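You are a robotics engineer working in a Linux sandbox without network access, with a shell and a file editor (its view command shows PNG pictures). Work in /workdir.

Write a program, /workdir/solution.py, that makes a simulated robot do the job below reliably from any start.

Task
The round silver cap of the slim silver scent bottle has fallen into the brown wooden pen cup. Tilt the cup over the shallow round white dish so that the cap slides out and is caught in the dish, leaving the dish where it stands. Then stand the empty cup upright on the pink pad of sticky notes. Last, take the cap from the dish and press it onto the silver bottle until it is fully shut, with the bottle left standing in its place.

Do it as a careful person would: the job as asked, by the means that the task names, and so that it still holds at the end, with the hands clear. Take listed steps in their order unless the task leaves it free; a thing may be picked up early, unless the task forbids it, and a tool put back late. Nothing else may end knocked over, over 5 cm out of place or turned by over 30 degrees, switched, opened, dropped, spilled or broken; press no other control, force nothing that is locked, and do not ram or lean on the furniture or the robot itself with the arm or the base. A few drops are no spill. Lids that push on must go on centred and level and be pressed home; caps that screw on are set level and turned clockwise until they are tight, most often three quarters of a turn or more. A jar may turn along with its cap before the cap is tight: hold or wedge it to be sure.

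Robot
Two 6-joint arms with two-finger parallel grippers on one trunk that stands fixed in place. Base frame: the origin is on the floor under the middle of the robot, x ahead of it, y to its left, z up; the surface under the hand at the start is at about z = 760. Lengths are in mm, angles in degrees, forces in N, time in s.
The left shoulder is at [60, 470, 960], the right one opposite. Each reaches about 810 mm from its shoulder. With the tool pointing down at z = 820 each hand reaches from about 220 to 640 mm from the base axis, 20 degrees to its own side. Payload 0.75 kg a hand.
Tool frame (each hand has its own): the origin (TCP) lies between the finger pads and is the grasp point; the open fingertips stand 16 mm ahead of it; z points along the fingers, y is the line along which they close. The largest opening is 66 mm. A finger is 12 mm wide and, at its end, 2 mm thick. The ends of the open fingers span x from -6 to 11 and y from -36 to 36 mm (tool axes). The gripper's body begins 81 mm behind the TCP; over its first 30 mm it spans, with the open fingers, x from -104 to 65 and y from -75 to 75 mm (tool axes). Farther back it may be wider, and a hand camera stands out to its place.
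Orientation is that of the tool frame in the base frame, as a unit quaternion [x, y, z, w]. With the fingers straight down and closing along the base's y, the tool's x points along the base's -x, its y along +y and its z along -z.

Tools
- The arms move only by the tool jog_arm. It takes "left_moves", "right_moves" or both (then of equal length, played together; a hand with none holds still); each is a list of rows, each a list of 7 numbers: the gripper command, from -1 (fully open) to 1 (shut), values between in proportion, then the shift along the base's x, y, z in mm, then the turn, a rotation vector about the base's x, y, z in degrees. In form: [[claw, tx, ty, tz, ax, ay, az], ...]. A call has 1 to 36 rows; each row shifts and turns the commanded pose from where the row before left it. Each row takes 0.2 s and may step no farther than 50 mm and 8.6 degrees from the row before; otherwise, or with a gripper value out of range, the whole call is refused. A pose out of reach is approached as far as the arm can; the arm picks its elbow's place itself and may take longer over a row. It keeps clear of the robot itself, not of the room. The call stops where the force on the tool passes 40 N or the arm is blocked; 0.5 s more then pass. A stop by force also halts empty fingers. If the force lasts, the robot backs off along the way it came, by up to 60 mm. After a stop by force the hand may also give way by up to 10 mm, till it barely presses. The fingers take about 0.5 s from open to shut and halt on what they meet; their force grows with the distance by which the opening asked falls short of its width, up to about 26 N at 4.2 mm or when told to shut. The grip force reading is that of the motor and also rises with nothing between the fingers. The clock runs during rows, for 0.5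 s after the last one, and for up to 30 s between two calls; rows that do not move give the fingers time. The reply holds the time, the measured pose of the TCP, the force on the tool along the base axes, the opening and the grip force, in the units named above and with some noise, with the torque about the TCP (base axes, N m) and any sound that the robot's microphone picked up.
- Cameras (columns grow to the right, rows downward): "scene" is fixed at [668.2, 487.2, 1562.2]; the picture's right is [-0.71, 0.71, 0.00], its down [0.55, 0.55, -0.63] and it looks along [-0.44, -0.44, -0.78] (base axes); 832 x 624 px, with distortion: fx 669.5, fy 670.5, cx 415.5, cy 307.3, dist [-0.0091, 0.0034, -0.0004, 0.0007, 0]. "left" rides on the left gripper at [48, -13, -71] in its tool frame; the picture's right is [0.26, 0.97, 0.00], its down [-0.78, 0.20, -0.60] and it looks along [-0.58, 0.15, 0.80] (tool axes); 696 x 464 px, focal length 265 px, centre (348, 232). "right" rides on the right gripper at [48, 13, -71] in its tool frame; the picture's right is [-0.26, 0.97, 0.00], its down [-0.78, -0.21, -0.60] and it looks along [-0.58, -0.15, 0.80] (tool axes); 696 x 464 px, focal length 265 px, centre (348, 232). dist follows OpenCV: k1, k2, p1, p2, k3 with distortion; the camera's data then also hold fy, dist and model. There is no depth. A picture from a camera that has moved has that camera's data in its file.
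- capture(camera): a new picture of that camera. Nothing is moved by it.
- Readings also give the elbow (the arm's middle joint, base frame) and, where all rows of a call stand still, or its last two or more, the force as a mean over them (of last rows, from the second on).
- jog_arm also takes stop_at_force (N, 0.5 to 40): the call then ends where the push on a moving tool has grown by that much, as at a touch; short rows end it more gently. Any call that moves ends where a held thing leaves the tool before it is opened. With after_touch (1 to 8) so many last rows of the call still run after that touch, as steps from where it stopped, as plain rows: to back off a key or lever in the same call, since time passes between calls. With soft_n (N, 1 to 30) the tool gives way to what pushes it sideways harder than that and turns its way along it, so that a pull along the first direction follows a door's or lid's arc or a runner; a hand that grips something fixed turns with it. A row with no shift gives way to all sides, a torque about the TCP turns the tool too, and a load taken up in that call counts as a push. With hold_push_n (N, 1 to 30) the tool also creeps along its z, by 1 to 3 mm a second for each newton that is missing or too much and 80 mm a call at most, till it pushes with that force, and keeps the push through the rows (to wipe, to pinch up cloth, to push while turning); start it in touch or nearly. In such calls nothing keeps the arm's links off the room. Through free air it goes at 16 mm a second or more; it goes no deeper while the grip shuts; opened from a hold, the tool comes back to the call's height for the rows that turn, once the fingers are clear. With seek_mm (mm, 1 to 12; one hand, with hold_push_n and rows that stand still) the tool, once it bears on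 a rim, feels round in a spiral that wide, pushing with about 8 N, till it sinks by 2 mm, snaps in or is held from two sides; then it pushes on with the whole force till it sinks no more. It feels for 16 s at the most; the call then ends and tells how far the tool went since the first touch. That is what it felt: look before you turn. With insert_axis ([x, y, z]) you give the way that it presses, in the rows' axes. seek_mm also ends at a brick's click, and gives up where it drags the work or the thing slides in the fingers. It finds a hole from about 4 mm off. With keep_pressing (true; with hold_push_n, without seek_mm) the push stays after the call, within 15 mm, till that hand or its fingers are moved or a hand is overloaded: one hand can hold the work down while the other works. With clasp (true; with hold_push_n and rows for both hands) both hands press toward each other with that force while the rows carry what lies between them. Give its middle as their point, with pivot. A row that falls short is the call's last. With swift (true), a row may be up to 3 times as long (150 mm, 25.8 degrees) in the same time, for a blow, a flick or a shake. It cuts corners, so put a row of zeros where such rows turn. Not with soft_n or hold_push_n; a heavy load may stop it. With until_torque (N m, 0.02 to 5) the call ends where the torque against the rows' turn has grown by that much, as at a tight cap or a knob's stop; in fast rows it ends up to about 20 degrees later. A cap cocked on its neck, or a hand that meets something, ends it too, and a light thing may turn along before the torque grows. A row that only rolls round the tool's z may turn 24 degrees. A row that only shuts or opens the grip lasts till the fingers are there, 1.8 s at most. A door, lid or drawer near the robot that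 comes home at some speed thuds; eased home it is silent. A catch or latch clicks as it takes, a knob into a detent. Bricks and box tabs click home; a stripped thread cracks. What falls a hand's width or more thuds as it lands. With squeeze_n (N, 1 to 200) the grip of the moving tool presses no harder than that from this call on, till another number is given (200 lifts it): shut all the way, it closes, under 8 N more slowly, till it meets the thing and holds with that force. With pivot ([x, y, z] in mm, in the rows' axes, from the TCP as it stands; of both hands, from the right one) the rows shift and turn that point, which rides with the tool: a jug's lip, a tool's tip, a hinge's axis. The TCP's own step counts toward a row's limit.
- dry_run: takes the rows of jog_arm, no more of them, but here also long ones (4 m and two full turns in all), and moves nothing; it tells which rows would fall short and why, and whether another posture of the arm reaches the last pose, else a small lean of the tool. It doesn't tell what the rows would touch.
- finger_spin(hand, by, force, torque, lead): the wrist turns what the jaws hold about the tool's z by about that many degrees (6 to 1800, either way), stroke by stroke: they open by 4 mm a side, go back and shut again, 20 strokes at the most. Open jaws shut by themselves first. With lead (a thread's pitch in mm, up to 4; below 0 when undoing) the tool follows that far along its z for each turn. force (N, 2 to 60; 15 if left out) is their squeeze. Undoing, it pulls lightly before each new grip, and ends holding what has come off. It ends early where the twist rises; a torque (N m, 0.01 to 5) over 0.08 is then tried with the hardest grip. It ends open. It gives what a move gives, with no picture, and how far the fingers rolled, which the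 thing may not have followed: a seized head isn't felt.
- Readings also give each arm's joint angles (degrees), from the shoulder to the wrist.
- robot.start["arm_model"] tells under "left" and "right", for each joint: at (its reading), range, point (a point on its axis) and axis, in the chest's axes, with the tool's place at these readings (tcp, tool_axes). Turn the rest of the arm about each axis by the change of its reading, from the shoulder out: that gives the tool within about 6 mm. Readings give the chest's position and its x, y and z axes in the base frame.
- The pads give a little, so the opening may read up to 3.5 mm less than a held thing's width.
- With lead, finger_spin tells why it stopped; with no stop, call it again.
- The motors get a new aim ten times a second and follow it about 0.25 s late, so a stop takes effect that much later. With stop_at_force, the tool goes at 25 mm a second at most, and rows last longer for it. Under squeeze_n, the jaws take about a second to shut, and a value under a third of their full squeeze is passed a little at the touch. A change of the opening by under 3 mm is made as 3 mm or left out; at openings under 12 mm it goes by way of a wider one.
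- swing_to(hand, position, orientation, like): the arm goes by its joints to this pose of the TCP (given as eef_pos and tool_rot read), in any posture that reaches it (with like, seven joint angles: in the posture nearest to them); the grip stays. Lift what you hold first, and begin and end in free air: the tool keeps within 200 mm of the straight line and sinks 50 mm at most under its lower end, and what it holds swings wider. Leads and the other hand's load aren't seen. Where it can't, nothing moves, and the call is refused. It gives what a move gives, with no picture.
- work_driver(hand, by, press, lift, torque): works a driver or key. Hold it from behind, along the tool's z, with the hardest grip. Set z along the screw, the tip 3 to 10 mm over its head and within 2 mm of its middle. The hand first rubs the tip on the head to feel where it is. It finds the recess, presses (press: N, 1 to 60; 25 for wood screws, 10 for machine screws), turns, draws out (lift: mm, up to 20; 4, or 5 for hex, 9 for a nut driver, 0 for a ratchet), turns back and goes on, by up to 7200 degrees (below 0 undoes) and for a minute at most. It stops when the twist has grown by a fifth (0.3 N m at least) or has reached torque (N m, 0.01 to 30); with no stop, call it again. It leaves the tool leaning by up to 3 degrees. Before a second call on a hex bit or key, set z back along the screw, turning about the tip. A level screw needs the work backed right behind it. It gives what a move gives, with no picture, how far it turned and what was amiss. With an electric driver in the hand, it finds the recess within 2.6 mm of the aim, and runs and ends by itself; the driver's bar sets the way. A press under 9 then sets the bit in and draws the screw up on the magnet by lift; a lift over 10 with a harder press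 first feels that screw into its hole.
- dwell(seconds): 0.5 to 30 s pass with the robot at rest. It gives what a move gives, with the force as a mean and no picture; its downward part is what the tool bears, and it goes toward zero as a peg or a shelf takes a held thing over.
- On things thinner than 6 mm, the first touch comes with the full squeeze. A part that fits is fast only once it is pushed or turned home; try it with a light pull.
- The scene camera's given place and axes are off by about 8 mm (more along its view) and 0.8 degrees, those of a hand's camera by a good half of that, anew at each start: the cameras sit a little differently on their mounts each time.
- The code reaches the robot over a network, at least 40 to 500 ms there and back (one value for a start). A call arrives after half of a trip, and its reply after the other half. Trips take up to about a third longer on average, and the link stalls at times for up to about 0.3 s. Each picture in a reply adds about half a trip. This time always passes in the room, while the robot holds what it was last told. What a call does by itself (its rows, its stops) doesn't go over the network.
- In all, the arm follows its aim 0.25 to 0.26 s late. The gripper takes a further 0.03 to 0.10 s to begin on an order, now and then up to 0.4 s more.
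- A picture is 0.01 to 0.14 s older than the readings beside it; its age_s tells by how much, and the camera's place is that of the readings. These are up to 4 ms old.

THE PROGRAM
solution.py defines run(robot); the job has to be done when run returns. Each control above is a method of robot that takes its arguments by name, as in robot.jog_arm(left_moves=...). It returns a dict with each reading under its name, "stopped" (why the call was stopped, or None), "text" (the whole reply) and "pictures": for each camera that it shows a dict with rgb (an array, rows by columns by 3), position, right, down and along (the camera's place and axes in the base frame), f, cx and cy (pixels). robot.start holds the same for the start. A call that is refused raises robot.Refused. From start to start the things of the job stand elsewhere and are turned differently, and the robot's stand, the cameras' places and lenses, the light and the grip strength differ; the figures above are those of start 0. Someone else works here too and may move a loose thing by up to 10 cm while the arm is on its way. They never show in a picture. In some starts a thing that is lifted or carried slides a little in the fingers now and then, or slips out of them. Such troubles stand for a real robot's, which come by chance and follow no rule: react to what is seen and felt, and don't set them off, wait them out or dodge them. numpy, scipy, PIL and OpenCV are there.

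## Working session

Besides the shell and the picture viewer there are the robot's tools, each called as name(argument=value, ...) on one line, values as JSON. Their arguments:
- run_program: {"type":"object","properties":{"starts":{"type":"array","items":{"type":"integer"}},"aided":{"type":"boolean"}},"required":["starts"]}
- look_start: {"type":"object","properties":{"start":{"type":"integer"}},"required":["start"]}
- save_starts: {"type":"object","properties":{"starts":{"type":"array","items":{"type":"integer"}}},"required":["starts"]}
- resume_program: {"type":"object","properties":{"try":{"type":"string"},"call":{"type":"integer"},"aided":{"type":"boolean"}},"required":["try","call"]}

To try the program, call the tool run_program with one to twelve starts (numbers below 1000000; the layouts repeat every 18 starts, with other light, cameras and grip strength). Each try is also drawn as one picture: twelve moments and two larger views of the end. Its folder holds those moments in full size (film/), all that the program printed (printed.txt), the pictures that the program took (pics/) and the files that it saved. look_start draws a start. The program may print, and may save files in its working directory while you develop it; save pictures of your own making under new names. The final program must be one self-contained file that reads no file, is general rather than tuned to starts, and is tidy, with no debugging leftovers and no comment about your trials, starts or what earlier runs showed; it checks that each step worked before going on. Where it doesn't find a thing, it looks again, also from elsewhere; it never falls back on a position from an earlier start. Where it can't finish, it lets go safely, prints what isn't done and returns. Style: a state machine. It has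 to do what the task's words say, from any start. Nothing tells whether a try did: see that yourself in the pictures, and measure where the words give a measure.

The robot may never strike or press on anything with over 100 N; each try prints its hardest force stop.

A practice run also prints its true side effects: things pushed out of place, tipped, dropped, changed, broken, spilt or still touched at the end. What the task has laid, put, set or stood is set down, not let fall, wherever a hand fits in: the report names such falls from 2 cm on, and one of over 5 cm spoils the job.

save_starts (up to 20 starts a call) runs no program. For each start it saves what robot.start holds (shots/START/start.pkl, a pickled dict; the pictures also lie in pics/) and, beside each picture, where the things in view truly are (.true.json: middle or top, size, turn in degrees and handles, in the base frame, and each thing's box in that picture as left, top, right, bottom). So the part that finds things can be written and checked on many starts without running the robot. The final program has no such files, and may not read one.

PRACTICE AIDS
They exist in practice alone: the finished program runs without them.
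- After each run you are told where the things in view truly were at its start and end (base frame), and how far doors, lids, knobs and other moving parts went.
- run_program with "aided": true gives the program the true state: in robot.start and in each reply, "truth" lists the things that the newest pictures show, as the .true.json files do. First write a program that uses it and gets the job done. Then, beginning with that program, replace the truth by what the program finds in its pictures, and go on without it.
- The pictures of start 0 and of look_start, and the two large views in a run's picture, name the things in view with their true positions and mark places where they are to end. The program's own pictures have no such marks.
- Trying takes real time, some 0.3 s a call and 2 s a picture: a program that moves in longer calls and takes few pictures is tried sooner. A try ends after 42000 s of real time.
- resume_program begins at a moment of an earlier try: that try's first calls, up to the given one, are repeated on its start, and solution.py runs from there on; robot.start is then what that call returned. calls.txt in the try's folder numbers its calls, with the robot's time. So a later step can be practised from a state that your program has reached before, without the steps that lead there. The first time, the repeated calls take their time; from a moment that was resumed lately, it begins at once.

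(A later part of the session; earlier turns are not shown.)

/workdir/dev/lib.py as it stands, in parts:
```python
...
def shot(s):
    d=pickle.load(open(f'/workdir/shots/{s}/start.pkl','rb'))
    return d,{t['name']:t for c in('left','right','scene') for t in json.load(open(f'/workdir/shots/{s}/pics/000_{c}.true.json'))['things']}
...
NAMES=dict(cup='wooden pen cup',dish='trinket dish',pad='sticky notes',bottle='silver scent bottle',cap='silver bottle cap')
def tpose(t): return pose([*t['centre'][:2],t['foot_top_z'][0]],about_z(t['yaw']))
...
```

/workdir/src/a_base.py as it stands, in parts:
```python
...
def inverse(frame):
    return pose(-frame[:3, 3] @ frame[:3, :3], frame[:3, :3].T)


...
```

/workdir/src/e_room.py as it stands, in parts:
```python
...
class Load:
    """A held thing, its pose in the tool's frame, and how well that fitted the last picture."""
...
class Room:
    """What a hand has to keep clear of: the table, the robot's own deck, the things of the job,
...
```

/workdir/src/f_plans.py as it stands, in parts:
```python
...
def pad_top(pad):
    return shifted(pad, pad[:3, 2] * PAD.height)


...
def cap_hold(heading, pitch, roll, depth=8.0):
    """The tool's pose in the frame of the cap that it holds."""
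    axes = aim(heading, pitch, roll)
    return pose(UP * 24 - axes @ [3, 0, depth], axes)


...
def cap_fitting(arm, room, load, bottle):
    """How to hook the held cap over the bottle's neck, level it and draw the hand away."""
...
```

```bash
cd /workdir; for d in runs/03[4-9]_*; do grep -B1 -H " hooked " $d/dbg.txt | grep -v '^--$' | sed -e 's/runs.0//' -e 's/.dbg.txt//' | awk '{ if ($0 ~ /hooked/) print; else {n=split($0,a," "); printf "      "; for(i=n-6;i<=n;i++) printf "%s ", a[i]; print ""} }' ; done | cut -c1-200
```

```text
      0.6,0.4,4.1(0) -0.2,0.2,2.4(0) 0.3,0.1,1.4(1) 0.3,0.1,0.4(1) 0.3,0.0,0.4(2) -0.1,-0.2,-3.1(0) 0.2,-0.1,-4.3(0) 
35_start10:118 hooked [-2.6  4.3 -5.5] [-0.2  0.4  0. ] | [  1.  -3. 112.] t17 b1
      0.4,-0.7,7.0(0) 0.6,-0.8,6.0(1) 0.5,0.1,3.9(0) 0.2,-0.1,1.8(0) 0.2,-0.1,1.2(1) -0.2,-0.0,0.8(2) -0.3,-0.0,0.9(3) 
35_start10:164 hooked [-0.5  2.   1. ] [-0.2  0.4  0. ] | [  2.  -4. 119.] t16 b0
      0.7,-0.3,6.5(0) 0.2,-0.8,4.6(0) 0.5,-0.8,3.7(1) -0.4,0.2,2.3(1) -0.3,0.6,1.2(1) -0.5,0.7,1.3(2) -0.6,0.6,1.3(4) 
35_start10:192 hooked [0.8 2.6 0.8] [-0.8  1.8  0. ] | [  2.  -3. 119.] t14 b0
      0.9,0.2,5.7(0) 0.1,0.4,3.8(0) -0.0,-0.0,1.9(0) -0.1,0.4,1.1(1) -0.4,0.1,-0.8(0) -0.1,0.4,-1.7(1) -0.2,0.4,-4.0(0) 
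35_start10:220 hooked [ 3.5 -3.3 -5.2] [ 0.5 -1.1  0. ] | [  2.  -4. 113.] t16 b0
      0.0,0.1,3.9(0) 0.3,0.2,2.0(0) 0.4,0.4,0.8(0) 0.3,-0.6,-0.7(0) -0.1,-0.1,-2.7(0) 0.1,0.3,-3.3(1) -0.2,0.9,-5.4(0) 
36_start0:117 hooked [-2.2  0.7 -6.4] [0. 0. 0.] | [  3.  -2. 111.] t17 b1
       36_start2- 4.3,0.2,10.1(0) 6.0,1.9,1.2(0) 5.2,1.7,1.2(1) 3.2,1.2,1.3(3) 2.9,1.1,1.3(4) 
36_start2:262 hooked [ 2.7 -0.7  1.6] [0. 0. 0.] | [ 10.  -4. 116.] t20 b2
      36_start2- 3.2,-1.9,14.3(0) 3.2,-0.7,9.8(0) 2.4,-0.1,8.9(0) -2.3,0.6,7.4(0) -2.7,0.6,7.9(2) -2.5,0.8,7.9(3) 
36_start2:312 hooked [1.9 0.8 8.1] [-0.9  1.   0. ] | [  6.  -4. 126.] t18 b0
      -0.4,0.5,4.1(2) -0.5,0.0,2.9(2) -0.6,0.0,1.7(2) 1.0,0.4,-1.9(0) 0.5,0.3,-2.3(1) 0.4,0.3,-3.9(1) 0.3,0.8,-5.0(1) 
36_start6:110 hooked [-1.5 -0.1 -7. ] [0. 0. 0.] | [  3.  -4. 112.] t15 b1
      -0.1,-0.2,2.5(0) -0.1,-0.4,1.0(0) 0.0,0.4,-0.7(0) -0.2,0.2,-1.4(1) -0.4,0.0,-1.9(2) -0.5,-0.2,-2.8(2) -0.4,-0.2,-2.9(3) 
36_start8:113 hooked [ 0.2 -0.8 -4.3] [0. 0. 0.] | [  3.  -4. 114.] t13 b0
      0.2,0.6,4.7(1) 0.2,0.5,3.0(0) -0.1,-0.2,1.4(0) -0.1,-0.4,0.1(0) 0.2,-0.1,-1.1(1) -0.3,-0.2,-2.2(1) -0.2,0.0,-4.0(1) 
37_start11:118 hooked [ 0.1 -2.2 -6. ] [0. 0. 0.] | [  3.   4. 113.] t17 b1
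      -0.3,-0.6,3.8(1) -0.0,-0.4,2.1(1) -0.3,-0.1,1.1(1) -0.3,-0.2,1.1(2) -0.3,-0.3,1.1(4) 0.4,-0.6,0.4(4) 0.2,0.3,-4.5(0) 
37_start12:126 hooked [-0.7 -2.  -6.4] [0. 0. 0.] | [  2.   3. 111.] t18 b1
      -0.1,-0.8,4.1(0) -0.1,-0.4,3.1(1) -0.2,-0.8,0.9(0) -0.1,-0.3,0.1(1) -0.2,0.1,-1.2(1) -0.3,0.2,-2.7(1) -0.3,0.5,-4.5(0) 
37_start17:159 hooked [-2.5  1.  -6.5] [0. 0. 0.] | [  2.  -3. 113.] t15 b1
      -0.3,-0.4,2.9(1) 0.2,-0.1,1.5(1) -0.2,0.4,0.0(1) 0.7,0.1,-1.5(1) 0.3,0.1,-1.6(2) -0.5,-0.1,-2.8(2) -0.6,-0.2,-2.9(3) 
37_start2:171 hooked [-2.4  3.  -7.8] [0. 0. 0.] | [  4.  -3. 111.] t17 b0
      0.6,-1.2,5.8(0) -0.6,-0.8,4.9(1) -0.1,-0.7,3.0(0) -0.1,-0.7,2.0(1) 0.5,-0.4,-0.6(0) 0.1,-0.3,-2.2(0) 0.1,-0.0,-3.3(0) 
37_start3:148 hooked [-0.8 -1.3 -5.8] [0. 0. 0.] | [  4.   1. 113.] t17 b0
      -0.6,0.2,3.1(0) -0.4,-0.2,1.5(0) -0.2,-0.2,0.4(1) -0.0,-0.2,-0.8(1) -0.3,-0.6,-2.2(1) -0.6,-1.3,-4.2(0) -0.4,-0.8,-4.9(1) 
38_start19:116 hooked [-0.1  2.4 -5.6] [0. 0. 0.] | [ -2.  -5. 111.] t20 b1
      0.1,-0.4,0.8(2) -0.1,-0.5,0.0(2) -0.2,0.3,-1.8(2) 0.2,-0.6,-3.4(2) -0.2,0.2,-4.9(1) 0.0,-0.1,-5.0(3) -0.1,-0.7,-5.1(4) 
38_start22:122 hooked [-0.1 -1.8 -5.3] [0. 0. 0.] | [  3.   5. 111.] t20 b1
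      0.4,-0.3,4.4(3) 0.7,-0.3,2.9(3) -0.3,-0.7,1.3(2) -0.2,-0.5,0.2(3) 0.1,-0.6,-0.9(3) 0.7,-0.3,-2.3(3) 0.5,-0.3,-2.7(3) 
38_start25:123 hooked [ 0.1 -0.  -2.5] [0. 0. 0.] | [  5.  -4. 116.] t15 b0
      0.7,-0.2,3.6(2) -0.1,-0.4,2.0(2) -0.0,-0.4,0.8(2) -0.4,0.5,-1.8(1) -0.4,0.4,-2.3(1) -0.7,0.3,-2.5(3) -0.7,0.4,-2.5(4) 
38_start25:157 hooked [ 4.6 -1.1 -3.1] [ 1.1 -0.6  0. ] | [  5.  -4. 116.] t15 b0
      -0.2,-0.3,2.3(2) -0.2,-0.4,2.2(3) -0.2,-0.5,2.1(4) 0.1,-0.4,-3.9(0) 0.2,-0.1,-5.3(0) 0.5,-0.5,-5.5(1) 0.3,-0.7,-5.5(3) 
38_start27:119 hooked [-0.2 -1.8 -6.1] [0. 0. 0.] | [  2.   4. 111.] t20 b1
      0.4,0.3,3.0(0) -0.3,0.8,1.6(0) -0.7,0.3,1.0(1) -0.6,0.1,-0.6(1) -0.7,-0.3,-1.8(1) -0.9,-0.5,-3.3(1) -0.6,0.3,-4.8(1) 
38_start31:118 hooked [-0.2  0.9 -6.1] [0. 0. 0.] | [  1.  -3. 112.] t14 b0
      -0.9,0.5,2.6(1) -0.8,0.6,1.5(1) -0.5,0.8,-0.6(0) -0.3,0.8,-1.7(1) -0.4,0.6,-2.6(1) -0.5,0.5,-2.7(3) -0.5,0.1,-2.9(4) 
38_start32:150 hooked [-0.5  0.8 -3. ] [0. 0. 0.] | [  0.  -8. 116.] t16 b0
      1.9,-0.7,17.2(0) 2.2,0.4,8.8(0) 0.9,0.3,7.7(0) 0.4,1.2,5.9(0) -0.7,0.8,5.6(1) -0.8,0.2,6.0(3) -0.8,0.2,6.0(4) 
38_start33:145 hooked [ 1.  -0.8  4.9] [0. 0. 0.] | [  7.  -4. 123.] t19 b0
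      -0.1,-0.8,3.4(1) -0.1,-0.4,1.5(0) -0.8,-0.3,0.1(0) -0.8,0.1,-1.4(0) -0.9,-0.4,-1.2(2) -1.0,0.3,-4.2(0) -1.0,0.2,-4.3(2) 
38_start33:182 hooked [-1.5  0.8 -6.2] [ 1.1 -0.7  0. ] | [  4.  -2. 111.] t19 b0
      -0.1,0.1,2.8(0) 0.6,0.1,1.6(0) 0.1,-0.0,0.8(1) -0.3,-0.1,0.8(2) -0.3,-0.2,-1.7(1) -0.3,-0.3,-3.5(1) 0.2,-0.7,-5.3(0) 
39_start23:179 hooked [-1.4 -0.9 -7.2] [0. 0. 0.] | [  4.   2. 111.] t19 b1
      0.9,-0.4,0.7(1) 1.0,0.3,-1.4(0) 0.9,-0.2,-2.0(1) 0.6,-0.5,-3.0(2) 0.2,-0.3,-4.5(1) 0.1,-0.9,-4.8(2) 0.4,-0.5,-5.5(3) 
39_start25:120 hooked [-2.3  0.  -5.5] [0. 0. 0.] | [  4.  -4. 112.] t21 b1
      0.8,0.6,-0.4(0) -0.4,-0.1,-1.1(1) -0.4,-0.1,-0.9(2) -0.9,-0.1,-1.8(3) -0.5,-0.1,-2.7(3) -0.6,0.3,-3.9(3) -0.5,-0.3,-5.4(3) 
39_start32:115 hooked [-3.5  1.  -6.1] [0. 0. 0.] | [  3.  -3. 113.] t18 b2
      -0.2,0.1,3.4(0) -0.9,-0.4,2.0(0) -0.9,-0.9,1.8(1) -0.6,-1.1,1.1(2) -0.4,-1.1,1.0(3) -0.4,-0.9,0.3(4) 0.7,-0.2,-4.7(0) 
39_start34:122 hooked [ 0.2 -1.2 -6.5] [0. 0. 0.] | [  3.   4. 111.] t19 b1
      -1.3,-0.2,6.3(0) -1.0,-0.4,4.9(0) -1.0,-0.6,5.4(2) -1.0,-0.5,5.9(4) -1.0,0.0,3.8(3) -1.3,0.3,2.5(3) -1.5,-0.3,2.8(4) 
39_start50:124 hooked [-1.8 -2.1  3.1] [0. 0. 0.] | [  2.  -5. 122.] t16 b0
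      -0.8,-0.4,7.0(4) -0.8,-0.6,5.8(3) -0.8,-0.6,5.4(4) -0.5,-0.6,4.5(4) -0.5,-1.0,2.2(3) -0.5,-1.2,1.7(4) -0.5,-1.2,1.0(4) 
39_start50:164 hooked [-2.  -1.2  0.5] [ 0.2 -1.3  0. ] | [ -2.  -8. 120.] t16 b0
      -1.2,-1.4,8.7(0) -1.3,-1.1,7.6(0) -1.3,-0.7,6.3(0) -1.2,-0.6,5.2(1) -1.2,-0.6,5.7(2) -1.0,-0.4,4.8(3) -1.1,-0.5,5.2(4) 
39_start50:288 hooked [2.7 0.3 5.6] [1.1 0.7 0. ] | [  6.  -3. 125.] t15 b0
      -0.0,-0.2,8.8(0) -0.1,-0.7,8.2(0) -0.1,-0.7,8.7(0) -0.4,-0.8,6.5(0) -1.0,0.0,6.4(1) -0.6,-0.1,4.5(1) -0.8,-0.0,5.2(3) 
39_start50:324 hooked [-0.2 -2.6  5.6] [-1.1 -0.7  0. ] | [ -1.  -8. 124.] t16 b0
      0.0,-0.9,4.3(1) 0.2,-1.3,4.1(2) 0.3,-1.5,2.0(1) 0.5,-1.6,1.9(2) 0.3,-1.3,-0.8(1) 0.4,-1.3,-0.9(2) 0.2,-1.2,-0.9(4) 
39_start50:364 hooked [-2.  -2.2 -1. ] [ 0.4 -2.8  0. ] | [ -2.  -8. 118.] t18 b0
      0.8,1.2,12.2(0) 0.3,-0.3,11.4(0) 0.0,-0.4,10.2(0) -1.8,0.5,8.0(0) -2.0,-0.0,7.2(1) -1.9,-0.2,7.5(2) -2.3,-0.6,8.0(4) 
39_start50:399 hooked [-1.7  1.1  8.9] [-2.3  1.6  0. ] | [  5.  -3. 127.] t18 b0
      -0.7,-0.6,2.4(2) -0.6,-0.5,2.5(3) -0.4,0.4,0.5(3) -0.2,0.4,-0.2(3) -0.7,-0.4,-0.2(4) -0.5,0.2,-1.4(4) -0.5,0.7,-2.9(4) 
39_start50:443 hooked [-0.8  0.3 -3.6] [0. 0. 0.] | [  4.  -2. 113.] t19 b1
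      2.0,0.5,11.1(0) 1.2,-0.4,10.1(0) 0.2,-0.6,9.1(0) -1.1,-0.8,7.6(0) -1.8,-0.2,7.2(1) -1.5,-0.4,7.2(2) -1.4,-0.6,7.4(4) 
39_start50:478 hooked [ 2.7 -1.1  7.2] [ 1.1 -0.7  0. ] | [  8.  -5. 124.] t23 b0
```

```bash
cd /workdir/dev; cat t29.py; cat > t50.py <<'E'
from lib import *
import sys
def layout(s):
    d,T=shot(s); return {CUP:tpose(T[NAMES['cup']]),DISH:tpose(T[NAMES['dish']]),PAD:tpose(T[NAMES['pad']]),BOTTLE:tpose(T[NAMES['bottle']])}
if __name__=='__main__':
  for s in range(18):
    P=layout(s); P[CUP]=pad_top(P[PAD]); room=Room(P,max(f[0,3] for f in P.values())+90)
    out=[]
    for name in('left','right'):
        arm=Arm(None,name); out.append('|'+name[0])
        for pitch in CAP_HOLDS:
            f=cap_fitting(arm,room,Load(CAP,inverse(cap_hold(0,pitch,0))),P[BOTTLE])
            out.append(f"{f.merit:4.0f}w{min(abs(p[4]) for p in f.path):<3.0f}" if f else '   -    ')
    print(f'{s:2d}',P[BOTTLE][:2,3],*out)
E
python3 t50.py
```

```text
from lib import *
import time,h
class R: start=shot(0)[0]
rig=Rig(R); rng=np.random.default_rng(int(sys.argv[1]) if len(sys.argv)>1 else 0)
def rt(lay,arm,a,b,op,load=None,steep=180,other=PARKED):
    room=lay.room(rig.other(arm).balls(other)); p=route(arm,room,a,b,op,load,steep)
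    if p is None: return 'NOROUTE'
    m=room.margins(arm,p[3:-3] or p,op,load); k=min(m,key=m.get); return f"{len(p)}:{m[k]:.0f}{str(S_NAMES.get(k,k))[:2]}"
def bm(lay,p,op,load=None,t=()): return round(lay.room().margins(p.arm,p.path,op,load,t).get(BOTTLE,99))
for s in range(18):
    d,T=shot(s); P={CUP:tpose(T[NAMES['cup']]),DISH:tpose(T[NAMES['dish']]),PAD:tpose(T[NAMES['pad']]),BOTTLE:tpose(T[NAMES['bottle']])}
    if len(sys.argv)>1:
        k=[CUP,DISH,PAD,BOTTLE][rng.integers(4)]
        while True:
            f=shifted(P[k],about_z(rng.uniform(0,360))[:,0]*rng.uniform(50,100))
            if all(size(f[:2,3]-g[:2,3])>o.radius+k.radius+15 for o,g in P.items() if o is not k) and 300<f[0,3]<620: break
        P[k]=f; print(S_NAMES[k],f[:2,3].round(),end=' ')
    lay=Layout(rig); lay.places=dict(P); t=time.time(); best=None
    for arm in rig.arms:
        g=best_of(cup_grasps(arm,lay.room(),P[CUP])); rest=lay.room(without=CUP)
        ld=g and Load(CUP,inverse(g.end)@P[CUP]); po=g and cup_pour(arm,rest,ld,P[DISH]); st=po and cup_stand(arm,rest,ld,pad_top(P[PAD]))
        if st and (not best or g.merit+po.merit+st.merit>best[0]): best=(g.merit+po.merit+st.merit,arm,g,ld,po,st)
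    if not best: print(s,'NO CUP PLAN'); continue
    _,arm,g,ld,po,st=best; o=[rt(lay,arm,PARKED,g.path[0],66),'b',bm(lay,g,66,None,[CUP])]; del lay.places[CUP]
    up=arm.posture(shifted(g.end,UP*20),g.path[-1])
    o+=[rt(lay,arm,up,po.path[0],55,ld,75),'b',bm(lay,po,54,ld),'lip',[round(carry(arm.forward(po.path[k]),ld.points)[:,2].min()-TABLE) for k in(5,8)],rt(lay,arm,raised(arm,po.path[0],25),st.path[0],55,ld)]
    lay.places[CUP]=pad_top(P[PAD]); away=arm.posture(cup_approach(st.end)[0],st.path[-1])
    lk=best_of(overlook(a,lay.room(),P[DISH][:3,3]) for a in rig.arms)
    o+=[rt(lay,arm,away,PARKED,66,None),rt(lay,arm,away,lk.path[0],66) if lk and lk.arm is arm else '-' if lk else 'NOLOOK']
    ax=aim(140,0); cap=resting(pose(P[DISH][:3,3]-ax@CAP.middle,ax),P[DISH]); cp=best_of(cap_plan(a,lay.room(),cap,cap_holds(a,lay.room(),P[BOTTLE])) for a in rig.arms)
    if cp:
        a=cp.arm; cl=Load(CAP,inverse(cp.end)@cap); ft=cap_fitting(a,lay.room(),cl,P[BOTTLE]); up=a.posture(shifted(cp.end,UP*35),cp.path[-1])
        w=watch_post(rig.other(a),lay.room([b for q in ft.path[::2] for b in a.balls(q)]),P[BOTTLE],ft.heading+8*a.sign)
        o+=[a.name[0],rt(lay,a,up,ft.path[0],24,cl) if up is not None else 'NOLIFT','b',bm(lay,ft,40,None,[BOTTLE]),rt(lay,w.arm,PARKED,w.path[0],66,other=ft.path[0]) if w else 'NOWATCH']
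    else: o+=['NOCAP']
    lay.places[CAPPED]=lay.places.pop(BOTTLE); pr=best_of(cap_press(a,lay.room(),P[BOTTLE]) for a in rig.arms)
    o+=[rt(lay,pr.arm,PARKED,pr.path[0],45),round(90-angle_between(pr.end[:3,2],-UP))] if pr else ['NOPRESS']
    print(s,arm.name[0],*o,round(time.time()-t,1))
 0 [357. -24.] |l   29w29    29w28    28w26    28w39    27w29    22w28  |r   30w33    29w30    28w25    28w61    28w27    29w24 
 1 [363. -66.] |l   27w24    28w28    28w26    25w27    18w24     -     |r   28w39    29w31    29w25    28w68    28w26    29w31 
 2 [ 429. -139.] |l   19w17    17w27     -        -        -        -     |r   28w40    29w31    29w25    28w67    28w25    29w30 
 3 [ 471. -178.] |l    -        -        -        -        -        -     |r   28w39    29w31    29w25    28w68    28w26    29w31 
 4 [ 524. -176.] |l    -        -        -        -        -        -     |r   29w32    29w29    28w26    28w50    28w28    28w25 
 5 [ 514. -184.] |l    -        -        -        -        -        -     |r   30w33    29w30    28w25    28w61    28w27    29w24 
 6 [ 404. -135.] |l   23w31    22w27     -        -        -        -     |r   27w41    29w32    29w25    28w66    28w25    29w29 
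 7 [456. -53.] |l   25w23    26w28    24w28    12w16     -        -     |r   29w29    29w28    28w27    28w39    27w29    23w28 
 8 [436. -60.] |l   25w24    26w27    26w27    14w16     -        -     |r   29w31    29w29    28w26    28w50    28w28    27w26 
 9 [ 476. -137.] |l    -        -        -        -        -        -     |r   30w34    29w30    28w25    28w60    28w27    29w26 
10 [510.  53.] |l   27w24    28w28    28w25    26w27    19w24     -     |r   23w31    23w29     -        -        -        -    
11 [ 429. -221.] |l    -        -        -        -        -        -     |r   26w49    29w34    29w25    28w46    28w36    28w28 
12 [ 464. -138.] |l    -        -        -        -        -        -     |r   29w35    29w30    29w25    28w60    28w26    29w25 
13 [457. -38.] |l   26w24    26w27    26w27    18w28     -        -     |r   29w28    29w28    28w27    28w26    25w30    19w30 
14 [ 424. -116.] |l   23w31    23w27     -        -        -        -     |r   28w39    29w31    29w25    28w59    28w26    29w31 
15 [404. -95.] |l   24w33    26w27    23w28     -        -        -     |r   28w38    29w31    29w25    28w59    28w26    29w31 
16 [ 420. -135.] |l   22w30    20w27     -        -        -        -     |r   28w40    29w31    29w25    28w67    28w25    29w30 
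17 [ 420. -122.] |l   23w31    23w27     -        -        -        -     |r   28w39    29w31    29w25    28w68    28w25    29w31 
```

```bash
cd /workdir; sed -n 1,60p runs/039_start41/dbg.txt | cut -c1-220; for d in runs/03[5-9]_*; do echo -n "$d "; grep -m4 " load " $d/dbg.txt | sed -E 's/.*> (\[[^]]*\]) (\[[^]]*\]) ([0-9.]+).*/\1\2\3/' | tr -s ' ' | tr '\n' ';'; echo; done
```

```text
-- begin 0 0.0
1 mount 1.33 [-2.1 -3.   4.3] | 
3 mount 1.38 [ 4.   5.8 -2.8] | 
-- survey 4 8.8
5 moved [] | cup [479.0, 24.0, 812.0] t0 dish [406.0, -117.0, 772.0] t0 pad [458.0, 144.0, 765.0] t0 bottle [514.0, -184.0, 819.0] t0 cap [479.0, 24.0, 787.0] t0
5 find cup <1.18/1.00 [502.8  38.2 758.4] h-162 t1> <0.42/1.00 [513.4  42.6 759.4] h-38 t0> | 
5 find dish <0.96/1.00 [ 430.1 -102.1  757.9] h-51 t0> <0.62/1.00 [448.9 -92.9 759.2] h-106 t0> | 
5 find pad <0.83/1.00 [483.3 155.8 759.4] h-137 t0> <0.40/1.00 [473.  168.1 760.5] h38 t0> | 
5 find bottle <0.68/1.00 [ 537.9 -169.7  757.8] h-165 t1> <0.36/1.00 [498.5 -77.9 760.2] h-37 t0> | 
-- reach_cup 5 8.8
5 plan left [ 59.  56.  68. 109. -54. -69.] spare 8 pitch 33  | 
10 moved [] | cup [479.0, 24.0, 812.0] t0 dish [406.0, -117.0, 772.0] t0 pad [458.0, 144.0, 765.0] t0 bottle [514.0, -184.0, 819.0] t0 cap [479.0, 24.0, 787.0] t0
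-- take_cup 10 24.4
11 cup <1.28/0.80 [475.6  18.6 772. ] h-144 t4> [-27.2 -19.6  12. ] [ 2.7 -3.6 -2.1] | cup [479.0, 24.0, 812.0] t0
14 cup <1.25/1.00 [475.7  18.5 772.5] h-145 t5> [ 0.1 -0.1  0.5] [ 0.2 -0.4 -0.4] | cup [479.0, 24.0, 812.0] t0
16 cup <1.03/1.00 [475.   19.7 770.8] h-141 t5> [-0.7  1.2 -1.7] [0.1 0.3 0.5] | cup [479.0, 24.0, 812.0] t0
19 cup <1.29/0.65 [474.2  20.7 769.2] h-138 t5> [-0.8  1.  -1.6] [0.1 0.3 0. ] | cup [479.0, 24.0, 812.0] t0
24 load <1.31/0.49 [472.9  23.  783.5] h-132 t4> [ 0.3  0.2 -0.5] [-0.   0.2 -0.1] 55.40 | cup [478.0, 26.0, 827.0] t1
-- reach_dish 24 41.0
24 plan left [ 57.  57.  72. 156.  49.   8.] spare 4 pitch -8  | 
28 load <0.29/0.80 [ 307.8 -223.1  841.6] h28 t47> [14.3 -0.3 12.1] [ 0.7 15.2  1.7] 57.30 | cup [337.0, -189.0, 873.0] t95
29 moved [] | cup [337.0, -189.0, 873.0] t95 dish [406.0, -117.0, 772.0] t0 pad [458.0, 144.0, 765.0] t0 bottle [514.0, -184.0, 819.0] t0 cap [351.0, -206.0, 862.0] t103
-- pour 29 51.0
32 tilt 90 | cup [336.0, -195.0, 862.0] t78 cap [343.0, -213.0, 848.0] t83 dish [406.0, -117.0, 772.0] t0
37 tilt 130 | cup [398.0, -183.0, 909.0] t59 cap [410.0, -195.0, 887.0] t64 dish [406.0, -117.0, 772.0] t0
41 tilt 153 | cup [416.0, -145.0, 954.0] t78 cap [425.0, -164.0, 937.0] t84 dish [406.0, -117.0, 772.0] t0
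43 load <0.29/0.81 [ 307.4 -216.7  866.4] h17 t48> [12.7 -1.8  7.2] [ 2.1 19.3  1.5] 57.30 | cup [335.0, -190.0, 896.0] t91
-- check_dish 43 98.8
   [REFUSED swing_to it found no way there; nothing moved [ 41.6  28.2   0.  103.7  35.   -6.4 -21.8] ]
   [REFUSED swing_to it found no way there; nothing moved [ 38.7  25.9   0.  108.1  22.7  -9.4 -13.8] ]
   [REFUSED swing_to it found no way there; nothing moved [ 35.7  23.6   0.  112.5  10.4 -12.5  -5.7] ]
48 moved [] | cup [477.0, 247.0, 825.0] t84 dish [406.0, -117.0, 772.0] t0 pad [458.0, 144.0, 765.0] t0 bottle [514.0, -184.0, 819.0] t0 cap [492.0, 236.0, 810.0] t90
48 glitter 0.53 | cap [492.0, 236.0, 810.0] t90 dish [406.0, -117.0, 772.0] t0
-- reach_dish 48 110.1
48 plan left [ 57.  57.  72. 156.  49.   8.] spare 4 pitch -8  | 
   [REFUSED swing_to it found no way there; nothing moved [ 51.2  37.    0.   90.7  88.7   6.7 -62.1] ]
   [REFUSED swing_to it found no way there; nothing moved [ 53.8  39.2   0.   87.  101.1   9.7 -70.7] ]
   [REFUSED swing_to it found no way there; nothing moved [ 56.4  41.4   0.   83.2 113.4  12.7 -79.3] ]
53 load <0.34/0.83 [ 317.4 -220.4  852.3] h14 t47> [ 7.6 -2.1  5.1] [ 0.8 26.6  1.9] 56.00 | cup [340.0, -191.0, 875.0] t99
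54 moved [] | cup [340.0, -191.0, 875.0] t99 dish [406.0, -117.0, 772.0] t0 pad [458.0, 144.0, 765.0] t0 bottle [514.0, -184.0, 819.0] t0 cap [349.0, -198.0, 864.0] t107
-- pour 54 122.2
58 tilt 90 | cup [335.0, -194.0, 864.0] t77 cap [334.0, -205.0, 851.0] t83 dish [406.0, -117.0, 772.0] t0
63 tilt 130 | cup [395.0, -179.0, 917.0] t52 cap [397.0, -194.0, 894.0] t54 dish [406.0, -117.0, 772.0] t0
67 tilt 153 | cup [414.0, -140.0, 960.0] t70 cap [423.0, -156.0, 940.0] t76 dish [406.0, -117.0, 772.0] t0
69 load <0.35/0.81 [ 313.6 -208.8  870.5] h11 t49> [6.2 1.5 1.1] [ 0.1 23.8  0.2] 55.00 | cup [330.0, -183.0, 895.0] t97
-- check_dish 69 171.1
   [REFUSED swing_to it found no way there; nothing moved [ 41.5  28.2   0.  103.8  35.   -6.2 -21.9] ]
   [REFUSED swing_to it found no way there; nothing moved [ 38.6  25.9   0.  108.2  22.7  -9.2 -13.9] ]
   [REFUSED swing_to it found no way there; nothing moved [ 35.7  23.6   0.  112.6  10.4 -12.3  -5.8] ]
74 moved [] | cup [473.0, 250.0, 824.0] t88 dish [406.0, -117.0, 772.0] t0 pad [458.0, 144.0, 765.0] t0 bottle [514.0, -184.0, 819.0] t0 cap [488.0, 239.0, 811.0] t95
74 glitter 0.53 | cap [488.0, 239.0, 811.0] t95 dish [406.0, -117.0, 772.0] t0
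-- reach_dish 74 182.8
74 plan left [ 57.  57.  72. 156.  49.   8.] spare 4 pitch -8  | 
   [REFUSED swing_to it found no way there; nothing moved [ 57.   38.5   0.   81.3 107.1   7.3 -71.7] ]
   [REFUSED swing_to it found no way there; nothing moved [ 59.9  40.1   0.   77.  119.3  10.6 -79.7] ]
   [REFUSED swing_to it found no way there; nothing moved [ 62.8  41.6   0.   72.7 131.5  14.  -87.7] ]
79 load <0.33/0.73 [ 309.1 -226.6  850. ] h34 t47> [15.3  1.6 12.5] [ 0.5 11.4  1.2] 55.00 | cup [332.0, -187.0, 882.0] t101
80 moved [] | cup [332.0, -187.0, 882.0] t101 dish [406.0, -117.0, 772.0] t0 pad [458.0, 144.0, 765.0] t0 bottle [514.0, -184.0, 819.0] t0 cap [346.0, -201.0, 873.0] t108
-- pour 80 194.2
84 tilt 90 | cup [331.0, -191.0, 864.0] t78 cap [344.0, -196.0, 850.0] t83 dish [406.0, -117.0, 772.0] t0
runs/035_start10 [-1.3 -0.1 -1.5][ 0.5 -0.7 0.4]54.70;[0.2 0.8 0.1][-0.1 -0.1 -0.1]54.70;[ 0.4 -0.5 -0.6][-0.1 0.5 0.1]54.70;[0. 0.1 0.1][ 0.5 -0.5 -0.2]54.70;
runs/035_start2 [ 1.2 -0.1 -0.5][ 0.4 -0. 0.4]55.60;[-1.2 0.8 0.3][ 0.1 -0.2 0.2]55.60;[ 1. -1. -0.6][ 0.2 0.6 -0.2]55.60;[-0.6 0.5 -0.2][-0.2 -0. 0. ]55.60;
runs/035_start6 [-0.7 0.5 -0.2][-0.3 0.1 0. ]55.50;[0.6 0.5 0. ][ 0. 0. -0.1]55.50;[-3.6 -1. -3.6][ 0.4 3.3 -0.2]54.40;[0. 1.1 0.9][-0.1 -0.1 0.1]54.40;
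runs/035_start8 [-1.5 -0. -0.8][0.2 0. 0.5]55.00;[ 2.6 4.7 -32.7][ 0.1 25. -2.1]52.20;[-26. -1. -19.7][-2.8 41.2 1.8]52.00;[-1.3 7.4 14.4][ 5.5 -7.6 -0.7]52.00;
runs/036_start0 [ 0.8 -0.5 -1.1][0.3 0.1 0. ]55.40;[-0.4 -0. 1. ][-0. -0.1 0.1]55.40;[-4.5 0.3 -5.3][-0.4 5.2 -0.1]54.30;[-7.3 -0.1 -4.5][ 0.1 -3.5 -0.2]52.10;
runs/036_start2 [ 1.9 0.1 -0.6][0. 0.3 0.4]55.60;[-0.1 0.5 -0.1][-0. -0. -0.2]55.60;[ 0.4 -0.6 -0.3][0.1 0.5 0.2]55.60;[-0.5 -0. -0.2][ 0.1 -0. -0.1]55.60;
runs/036_start6 [ 1.8 0.4 16.7][ -0.5 -22.6 0.2]57.70;[-1.8 -0.6 -0.1][ 0.2 -1.7 -0.4]57.40;[-3.7 0.4 -2.6][ 0. -2.4 -0.3]56.20;[-0.3 -0.9 0.8][ 0.3 -0. -0.1]56.20;
runs/036_start8 [-0.7 0.1 -0.4][ 0.3 -0.3 0.5]55.20;[-3.3 -0.8 -0.3][-0.3 -1.7 -0.1]54.50;[-0.4 0.1 -0.2][ 0. 0.7 -0.1]54.50;[-4. -0.1 -1.6][-0.3 -1. 0. ]53.60;
runs/037_start11 [ 0.7 -0.2 0. ][ 0.1 -0.2 -0. ]55.50;[-1.5 -0.3 0.1][-0. -0.3 -0. ]55.50;[ 1. 1.2 -0.9][-0. 0.9 0. ]55.20;[-7.3 -0.8 -1.8][ 0. -3.7 -0. ]53.80;
runs/037_start12 [1.4 0.4 0.4][-0.2 -0.4 0.3]55.80;[0.1 0.5 0.5][ 0.1 -0. -0. ]55.80;[-0.1 -0.2 -0.6][-0.1 0.3 0.2]55.40;[-0.4 -0.7 0. ][0. 0. 0.]55.40;
runs/037_start17 [-0.5 0.8 0.6][2.6 0.3 1.5]62.90;[ 0.2 -0.4 0.1][ 0.3 -0.2 0.3]62.90;[-0.2 0.4 -1. ][1.9 0.2 1.1]62.90;[-1.1 -0.4 -0.7][-0.6 0.3 -0.1]62.90;
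runs/037_start2 [ 1. -0. 0.1][ 0.3 -0.3 0.5]55.60;[-0. 0.2 0.4][-0.1 -0.2 -0. ]55.60;[ 0.3 -0.5 -1. ][ 0.2 0.5 -0.1]55.60;[-0.7 -0.5 0.7][0.2 0. 0.2]55.60;
runs/037_start3 [ 0.8 0.4 -0.2][-0.3 0.5 0. ]55.70;[-4. 0.3 0.5][ 0.2 -3.6 -0.1]55.00;[-5.6 -0.5 -2.7][ 0.5 -0.9 -0.4]53.60;[ 0.1 -0.3 0.1][-0.1 -0.2 -0.1]53.60;
runs/038_start19 [ 1.1 -1. -0.8][ 0.9 0.1 -0.7]55.90;[ 0.5 -0.2 0.3][0. 0.1 0. ]55.90;[-2.4 1.8 -1.1][ 1.7 -0.6 2.6]55.00;[-4.5 1.1 -0.6][ 1.1 -4.1 0.8]53.80;
runs/038_start22 [-0.6 0.2 -0.8][0.5 0.5 0.1]55.10;[0.5 0.1 0.3][ 0.2 -0.2 -0.1]55.10;[ 0. -0.3 -0.1][-0.2 0.2 0.2]55.10;[ 0.6 -0.1 0.4][ 0. -0. -0.]55.10;
runs/038_start23 [ 0.5 -0.8 -0.2][ 0.5 0. -0.6]55.20;[-0. 0.3 -0.2][ 0.1 0.1 -0. ]55.20;[-6.1 0.9 -3.2][-0.1 1.1 0.9]54.00;
runs/038_start25 [ 0.9 -0. -0.7][ 0.2 -0. 0.1]55.50;[0. 0.4 0.1][ 0.1 -0. -0.1]55.50;[ 0.1 -0.2 -0.2][0. 0.4 0.1]55.50;[0.2 0.3 0.2][0.1 0.1 0.2]55.50;
runs/038_start27 [-0.3 0.4 -0.3][0.6 0. 0.5]55.20;[-0.2 -0.1 0.3][ 0.1 -0.1 -0. ]55.20;[ 0.3 0. -0.6][-0.1 0.5 0.2]55.20;[-0.1 0.3 0.7][-0.2 -0.1 -0.2]55.20;
runs/038_start31 [1.8 0.6 0.3][0.4 0.1 0.2]55.60;[-0.3 0.5 -0.3][-0.1 -0.3 -0.3]55.60;[ 0.6 -0.5 -0.6][0.3 0.9 0. ]55.60;[-14.3 0.1 -2.5][-0.6 -9.2 -0. ]52.70;
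runs/038_start32 [ 1.7 0.2 -0.4][0.5 0.1 0.8]55.70;[-0.1 0.1 0.3][ 0. 0. -0.1]55.70;[ 0.1 -0. -0.6][-0.1 0.3 0.1]55.70;[-0.6 0.1 -0. ][ 0.2 0. -0.1]55.70;
runs/038_start33 [ 0.3 0.1 -0.2][ 0.3 -0.1 0.3]55.60;[-0.3 -0.6 -0.1][ 0.2 -0.1 -0.2]55.60;[ 0.2 0. -0. ][-0.1 0.3 0.1]55.60;[0.1 0.2 0.3][-0.1 -0. 0.1]55.60;
runs/038_start34 [ 1. -0.4 -0.7][ 0.5 -0.1 0.2]55.40;[ 0.6 -0.4 0.6][-0.1 0.1 0. ]55.40;[-6.3 1.3 -2.9][-1.2 -1. -0. ]54.30;[-1.5 0. -0.5][-0. -1. 0.2]53.80;
runs/039_start23 [ 0.7 -0.2 -0.6][ 0.1 -0.1 -0.4]55.50;[ 0.9 -1.1 0.3][-0. 0.3 0.1]55.50;[-3.6 1.2 -1.9][ 0.4 -0.6 0.1]54.60;[-2.7 -0.1 0.1][ 0.4 -1.4 0.4]54.00;
runs/039_start25 [ 0.1 0.1 -0.7][-0.2 0.5 -0.1]55.10;[-0. 0.6 -0.1][-0.1 -0.2 0.1]55.10;[-0.2 -0.6 -0.2][ 0. 0.6 -0.1]55.10;[-0.2 0.1 -0.5][ 0.1 -0.1 -0.1]55.10;
runs/039_start32 [1.3 0.1 0.5][0.2 0.1 0.3]55.70;[ 0.3 0.2 -0. ][ 0.1 -0.1 -0.1]55.70;[-0.3 -0.3 -0.3][-0.1 0.5 0.1]55.70;[-0.5 0.5 -0.5][-0. -0.1 0.1]55.70;
runs/039_start34 [ 0.3 -0.1 0.3][ 0.1 -0.7 -0.1]55.40;[0.4 0.9 0.1][-0. 0. -0.1]55.40;[-10.7 -0.7 -6.2][-0.1 0.4 -0.2]52.90;[-2.3 -0. -5.1][-0.9 12.7 -0.2]52.10;
runs/039_start41 [ 0.3 0.2 -0.5][-0. 0.2 -0.1]55.40;[14.3 -0.3 12.1][ 0.7 15.2 1.7]57.30;[12.7 -1.8 7.2][ 2.1 19.3 1.5]57.30;[ 7.6 -2.1 5.1][ 0.8 26.6 1.9]56.00;
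runs/039_start50 [ 1.9 0.9 -0.3][0.3 0.1 0.6]55.40;[-5.4 -0.8 -1.4][-0.3 -3. -0.8]54.30;[-1.2 0.1 1. ][-0. -0.1 0.2]54.30;[-5.3 -0. -6.7][-0.1 4.9 -0.8]52.60;
```

```bash
cd /workdir; sed -n 61,140p runs/039_start41/dbg.txt | grep -v REFUSED | cut -c1-200; cd dev; python3 sm.py 39_23 39_25; grep -E " (pad|down|stood) " ../runs/039_start25/dbg.txt | cut -c1-200;  grep -h " down " ../runs/039*/dbg.txt | cut -c1-160
```

```text
89 tilt 130 | cup [394.0, -180.0, 918.0] t53 cap [396.0, -195.0, 895.0] t53 dish [406.0, -117.0, 772.0] t0
93 tilt 153 | cup [412.0, -139.0, 956.0] t70 cap [421.0, -156.0, 937.0] t76 dish [406.0, -117.0, 772.0] t0
95 load <0.38/0.60 [ 291.9 -191.3  870.5] h-3 t53> [ 22.4  -5.  -21.1] [ 0.3 35.5 -0.3] 54.70 | cup [329.0, -183.0, 894.0] t98
-- check_dish 95 243.5
100 moved [] | cup [469.0, 252.0, 822.0] t97 dish [406.0, -117.0, 772.0] t0 pad [458.0, 144.0, 765.0] t0 bottle [514.0, -184.0, 819.0] t0 cap [482.0, 242.0, 811.0] t104
100 glitter 0.52 | cap [482.0, 242.0, 811.0] t104 dish [406.0, -117.0, 772.0] t0
-- reach_pad 100 255.4
100 plan left [ 40.  32. 121.   0. -30.  -0.] spare 11 pitch 33 heading=-40 lean=0 | 
102 moved [] | cup [468.0, 253.0, 815.0] t96 dish [406.0, -117.0, 772.0] t0 pad [458.0, 144.0, 765.0] t0 bottle [514.0, -184.0, 819.0] t0 cap [481.0, 243.0, 804.0] t103
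-- stand_cup 102 257.3
103 load <0.19/0.57 [489.7 212.4 792.7] h139 t27> [-1.2 -0.4 23.1] [  0.5 -27.3  -0.2] 53.80 | cup [468.0, 253.0, 815.0] t96
103 pad <0.87/0.28 [422.6 110.8 759.3] h-108 t1> | pad [458.0, 144.0, 765.0] t0 cup [468.0, 253.0, 815.0] t96
106 load <0.25/0.78 [428.6 106.7 772.8] h-46 t13> [11.5 -0.5 15.8] [-5.3 12.1 -2.3] 53.80 | cup [413.0, 138.0, 804.0] t86
106 pad <0.10/0.26 [428.9 114.5 758.4] h-117 t1> | pad [458.0, 144.0, 765.0] t0 cup [413.0, 138.0, 804.0] t86
   [call 113 jog_arm stopped in row 1 (left hand): the force on the tool passed its limit at 40 N (the readings are from after the stop); the commanded pose is now the measured one [] ]
Setback in stand_cup: the left arm was stopped in a small step.
-- recover 113 275.4
-- survey 117 284.4
118 moved [] | cup [259.0, 465.0, 1087.0] t42 dish [406.0, -117.0, 772.0] t0 pad [458.0, 143.0, 765.0] t0 bottle [514.0, -184.0, 819.0] t0 cap [267.0, 462.0, 1060.0] t44
-- reach_pad 118 284.4
118 plan left [ 40.  32. 121.   0. -30.  -0.] spare 11 pitch 33 heading=-40 lean=0 | 
122 moved [] | cup [464.0, 255.0, 827.0] t84 dish [406.0, -117.0, 772.0] t0 pad [458.0, 143.0, 765.0] t0 bottle [514.0, -184.0, 819.0] t0 cap [482.0, 240.0, 812.0] t91
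-- stand_cup 122 292.6
123 load <0.35/0.54 [491.4 210.3 802.8] h140 t20> [-9.2 -0.4 20.9] [ -3.2 -19.9  -2.4] 53.80 | cup [464.0, 255.0, 827.0] t84
123 pad <0.15/0.33 [457.1 152.7 754.4] h-98 t1> | pad [458.0, 143.0, 765.0] t0 cup [464.0, 255.0, 827.0] t84
Setback in stand_cup: the pad is not where it was.
-- recover 123 292.6
-- survey 127 304.4
128 moved [] | cup [260.0, 464.0, 1085.0] t46 dish [406.0, -117.0, 772.0] t0 pad [458.0, 143.0, 765.0] t0 bottle [514.0, -184.0, 819.0] t0 cap [270.0, 462.0, 1059.0] t50
-- reach_pad 128 304.4
128 plan left [ 40.  32. 121.   0. -30.  -0.] spare 11 pitch 33 heading=-40 lean=0 | 
132 moved [] | cup [464.0, 255.0, 819.0] t91 dish [406.0, -117.0, 772.0] t0 pad [458.0, 143.0, 765.0] t0 bottle [514.0, -184.0, 819.0] t0 cap [484.0, 240.0, 808.0] t98
-- stand_cup 132 312.5
133 load <0.33/0.49 [475.1 228.8 801.6] h-45 t2> [ 2.4  3.3 -1.4] [-2.6  1.7 -1.1] 53.10 | cup [464.0, 255.0, 819.0] t92
133 pad <0.26/0.45 [477.2 145.7 769.9] h120 t2> | pad [458.0, 143.0, 765.0] t0 cup [464.0, 255.0, 819.0] t92
Setback in stand_cup: the pad is not where it was.
-- recover 133 312.5
-- survey 137 323.8
138 moved [] | cup [259.0, 467.0, 1084.0] t50 dish [406.0, -117.0, 772.0] t0 pad [458.0, 143.0, 765.0] t0 bottle [514.0, -184.0, 819.0] t0 cap [270.0, 465.0, 1059.0] t56
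-- reach_pad 138 323.8
138 plan left [ 40.  32. 121.   0. -30.  -0.] spare 11 pitch 33 heading=-40 lean=0 | 
142 moved [] | cup [466.0, 255.0, 816.0] t104 dish [406.0, -117.0, 772.0] t0 pad [458.0, 143.0, 765.0] t0 bottle [514.0, -184.0, 819.0] t0 cap [486.0, 240.0, 811.0] t111
-- stand_cup 142 331.9
143 load <0.24/0.64 [502.7 203.8 799.6] h140 t42> [-13.    0.4  32.6] [ -5.1 -41.2  -6.9] 52.50 | cup [466.0, 255.0, 816.0] t104
143 pad <0.99/0.31 [433.5 110.6 757.2] h-113 t3> | pad [458.0, 143.0, 765.0] t0 cup [466.0, 255.0, 816.0] t104
146 load <0.25/0.78 [426.2 112.7 812. ] h-43 t29> [-16.7  -1.1 -19.4] [-1.8 28.3 -2.6] 52.20 | cup [416.0, 141.0, 804.0] t83
146 pad <0.22/0.25 [434.6 111.  759.9] h-114 t3> | pad [458.0, 143.0, 765.0] t0 cup [416.0, 141.0, 804.0] t83
   [call 154 jog_arm stopped in row 1 (left hand): the force on the tool passed its limit at 40 N (the readings are from after the stop); the commanded pose is now the measured one [] ]
Setback in stand_cup: the left arm was stopped in a small step.
-- recover 154 351.3
-- survey 158 360.2
159 moved [] | cup [245.0, 463.0, 1081.0] t48 dish [406.0, -117.0, 772.0] t0 pad [458.0, 143.0, 765.0] t0 bottle [514.0, -184.0, 819.0] t0 cap [255.0, 461.0, 1056.0] t53
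-- reach_pad 159 360.2
159 plan left [ 40.  32. 121.   0. -30.  -0.] spare 11 pitch 33 heading=-40 lean=0 | 
163 moved [] | cup [459.0, 259.0, 813.0] t94 dish [406.0, -117.0, 772.0] t0 pad [458.0, 143.0, 765.0] t0 bottle [514.0, -184.0, 819.0] t0 cap [479.0, 244.0, 803.0] t101
-- stand_cup 163 368.4
164 load <0.20/0.63 [490.5 211.9 789.1] h140 t28> [ 0.4 -0.5 25.2] [ -0.6 -28.7  -0.5] 51.80 | cup [459.0, 259.0, 813.0] t94
164 pad <0.57/0.37 [436.8 123.7 759.2] h-115 t2> | pad [458.0, 143.0, 765.0] t0 cup [459.0, 259.0, 813.0] t94
167 load <0.25/0.61 [451.8 110.  780.1] h141 t34> [-0.5  0.2 22.1] [ -3.2 -34.4  -4.4] 51.80 | cup [419.0, 155.0, 804.0] t88
167 pad <0.12/0.20 [436.8 125.  759.5] h-117 t2> | pad [458.0, 143.0, 765.0] t0 cup [419.0, 155.0, 804.0] t88
   [call 173 jog_arm stopped in row 1 (left hand): the force on the tool passed its limit at 40 N (the readings are from after the stop); the commanded pose is now the measured one [] ]
Setback in stand_cup: the left arm was stopped in a small step.
-- recover 173 385.2
-- survey 177 394.1
178 moved [] | cup [250.0, 466.0, 1090.0] t44 dish [406.0, -117.0, 772.0] t0 pad [458.0, 143.0, 765.0] t0 bottle [514.0, -184.0, 819.0] t0 cap [258.0, 464.0, 1064.0] t50
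-- reach_pad 178 394.1
178 plan left [ 40.  32. 121.   0. -30.  -0.] spare 11 pitch 33 heading=-40 lean=0 | 
182 moved [] | cup [456.0, 259.0, 818.0] t89 dish [406.0, -117.0, 772.0] t0 pad [458.0, 143.0, 765.0] t0 bottle [514.0, -184.0, 819.0] t0 cap [474.0, 244.0, 806.0] t97
-- stand_cup 182 402.4
183 load <0.28/0.80 [462.6 237.1 792.5] h-36 t42> [19.6  3.  -6.5] [-6.2 42.  -3.8] 51.80 | cup [456.0, 259.0, 818.0] t89
183 pad <0.35/0.36 [474.3 154.1 767.4] h27 t1> | pad [458.0, 143.0, 765.0] t0 cup [456.0, 259.0, 818.0] t89
Setback in stand_cup: the pad is not where it was.
-- recover 183 402.4
-- survey 187 413.9
188 moved [] | cup [249.0, 466.0, 1085.0] t47 dish [406.0, -117.0, 772.0] t0 pad [458.0, 143.0, 765.0] t0 bottle [514.0, -184.0, 819.0] t0 cap [258.0, 464.0, 1060.0] t55
-- reach_pad 188 413.9
188 plan left [ 40.  32. 121.   0. -30.  -0.] spare 11 pitch 33 heading=-40 lean=0 | 
039_start23: [r e67. s8 p33] TAKE_CUP@10 (cup1.10 load1.14) [r e121. s4 p-8] (load1.19) POUR@29 <thud@39> (load1.15) g0.97 [r e80. s1 p33] (load1.16) [l e94. s8 p33] TAKE_CUP@68 (cup1.12 load1.17) [l e122. s11 p33] STAND_CUP@84 SLID7/3@89 (load1.18 pad1.13 stood1.21) FIND_CAP@96 [r e96. s42 p85] (dish0.79 cap0.56) [r e75. s-0 p74] TAKE_CAP@103 (cap0.58 load0.72) [r e118. s58 p11] (load0.67 bottle0.36) !!Setback in reach_bottle: the bottle is not where it was. RECOVER@122 [r e117. s57 p11] SLID7/4@131 (load0.61 bottle0.35) !!Setback in reach_bottle: the bottle is not where it was. RECOVER@131 [r e124. s55 p7] SLID4/5@140 (load0.63 bottle0.74) POST_WATCHER@140 [l e77. s29 p40] (post0.61) (load0.56 bottle0.19) [r e118. s52 p14] (load0.60 bottle0.75) POST_WATCHER@148 [l e63. s35 p40] (post0.57) (load0.60 bottle0.80 cross0.45) HOOK_CAP@154 (load0.54 bottle0.23 cross0.32) hk-7.2 [ 4. 2. 111.]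 t19 b1 [r e74. s47 p78] PRESS_CAP@190 (capped0.83) PRESS_CAP@243 (capped0.81)

039_start25: [l e147. s7 p33] TAKE_CUP@10 (cup1.06 load1.32) [l e120. s4 p-8] (load1.28) POUR@29 <thud@39> (load1.30) g0.96 [l e138. s11 p32] STAND_CUP@49 <pped@60> (load1.26 pad0.49 stood1.12) FIND_CAP@63 [l e102. s42 p85] (dish1.00 cap0.50) [l e96. s0 p78] TAKE_CAP@69 (cap0.48 load0.64) [l e88. s58 p13] (load0.66 bottle0.64) POST_WATCHER@85 [r e101. s17 p40] (post0.55) (load0.60 bottle0.77 cross0.48) HOOK_CAP@92 (load0.64 bottle0.82 cross0.52) hk-5.5 [ 4. -4. 112.] t21 b1 [r e76. s46 p70] PRESS_CAP@133 <snap@160> (capped0.82) MOVED['cup']

5 moved [] | cup [330.0, 295.0, 812.0] t0 dish [375.0, 143.0, 772.0] t0 pad [361.0, 501.0, 765.0] t0 bottle [456.0, -53.0, 819.0] t0
5 find pad <1.18/0.40 [353.3 497.2 759.4] h17 t0> | 
10 moved [] | cup [330.0, 295.0, 812.0] t0 dish [375.0, 143.0, 772.0] t0 pad [361.0, 501.0, 765.0] t0 bottle [456.0, -53.0, 819.0] t0
29 moved [] | cup [297.0, 109.0, 888.0] t49 dish [375.0, 143.0, 772.0] t0 pad [361.0, 501.0, 765.0] t0 bottle [456.0, -53.0, 819.0] t0
47 moved [] | cup [434.0, 427.0, 849.0] t2 dish [375.0, 143.0, 772.0] t0 pad [361.0, 501.0, 765.0] t0 bottle [456.0, -53.0, 819.0] t0 cap [370.0, 153.0, 780.0] t90
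49 moved [] | cup [436.0, 427.0, 861.0] t1 dish [375.0, 143.0, 772.0] t0 pad [361.0, 501.0, 765.0] t0 bottle [456.0, -53.0, 819.0] t0 cap [370.0, 153.0, 780.0] t90
50 pad <1.32/0.66 [347.8 490.6 762.2] h122 t3> | pad [361.0, 501.0, 765.0] t0 cup [436.0, 427.0, 861.0] t1
54 pad <0.76/0.27 [354.2 491.8 768.2] h89 t2> | pad [361.0, 501.0, 765.0] t0 cup [356.0, 485.0, 847.0] t2
59 pad <0.49/0.42 [352.8 495.3 764.7] h91 t2> | pad [361.0, 501.0, 765.0] t0 cup [357.0, 484.0, 836.0] t3
60 down [-3.   1.4 12.7] [1.9, 0.1, -8.9] | cup [355.0, 485.0, 828.0] t2 pad [361.0, 501.0, 765.0] t0 cap [370.0, 153.0, 780.0] t90
63 stood <1.12/1.00 [339.7 491.8 767.7] h-1 t1> [-6.3  5.1 -4.2] 2.87 | cup [355.0, 484.0, 822.0] t0 pad [361.0, 501.0, 765.0] t0
174 moved ['cup'] | cup [355.0, 484.0, 822.0] t0 dish [375.0, 143.0, 772.0] t0 pad [361.0, 501.0, 765.0] t0 bottle [455.0, -52.0, 819.0] t0 cap [455.0, -52.0, 886.0] t0
58 down [1.2 3.4 0.3] [-8.3, -13.2, 8.4] | cup [474.0, 29.0, 814.0] t3 pad [458.0, 144.0, 765.0] t0 cap [402.0, -130.0, 781.0] t91
93 down [ 1.6 -1.3 10.7] [-9.1, 9.3, 12.4] | cup [461.0, 143.0, 823.0] t0 pad [458.0, 144.0, 765.0] t0 cap [402.0, -130.0, 781.0] t91
60 down [-3.   1.4 12.7] [1.9, 0.1, -8.9] | cup [355.0, 485.0, 828.0] t2 pad [361.0, 501.0, 765.0] t0 cap [370.0, 153.0, 780.0] t90
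56 down [ 0.5  0.6 19.1] [-1.8, -0.9, -4.6] | cup [385.0, 318.0, 833.0] t0 pad [380.0, 324.0, 765.0] t0 cap [476.0, 109.0, 780.0] t90
58 down [-0.2 -1.2 10.3] [3.4, -0.3, 1.6] | cup [302.0, 377.0, 823.0] t0 pad [302.0, 380.0, 765.0] t0 cap [352.0, 64.0, 781.0] t91
276 down [ 0.6 -0.7 12.5] [-1.5, 1.9, 1.4] | cup [483.0, 64.0, 794.0] t83 pad [437.0, 144.0, 765.0] t0 cap [475.0, 89.0, 779.0] t85
57 down [ 1.7  0.5 11.1] [-2.9, 1.0, 6.1] | cup [380.0, 325.0, 824.0] t1 pad [380.0, 324.0, 765.0] t0 cap [463.0, 104.0, 780.0] t90
233 down [19.3 -0.  21.5] [0.5, -1.6, 8.2] | cup [380.0, 324.0, 822.0] t0 pad [380.0, 324.0, 765.0] t0 cap [470.0, 95.0, 780.0] t90
494 down [21.2 -1.7 22.2] [-9.0, 9.7, 8.7] | cup [380.0, 324.0, 822.0] t0 pad [380.0, 324.0, 765.0] t0 cap [471.0, 93.0, 781.0] t93
```

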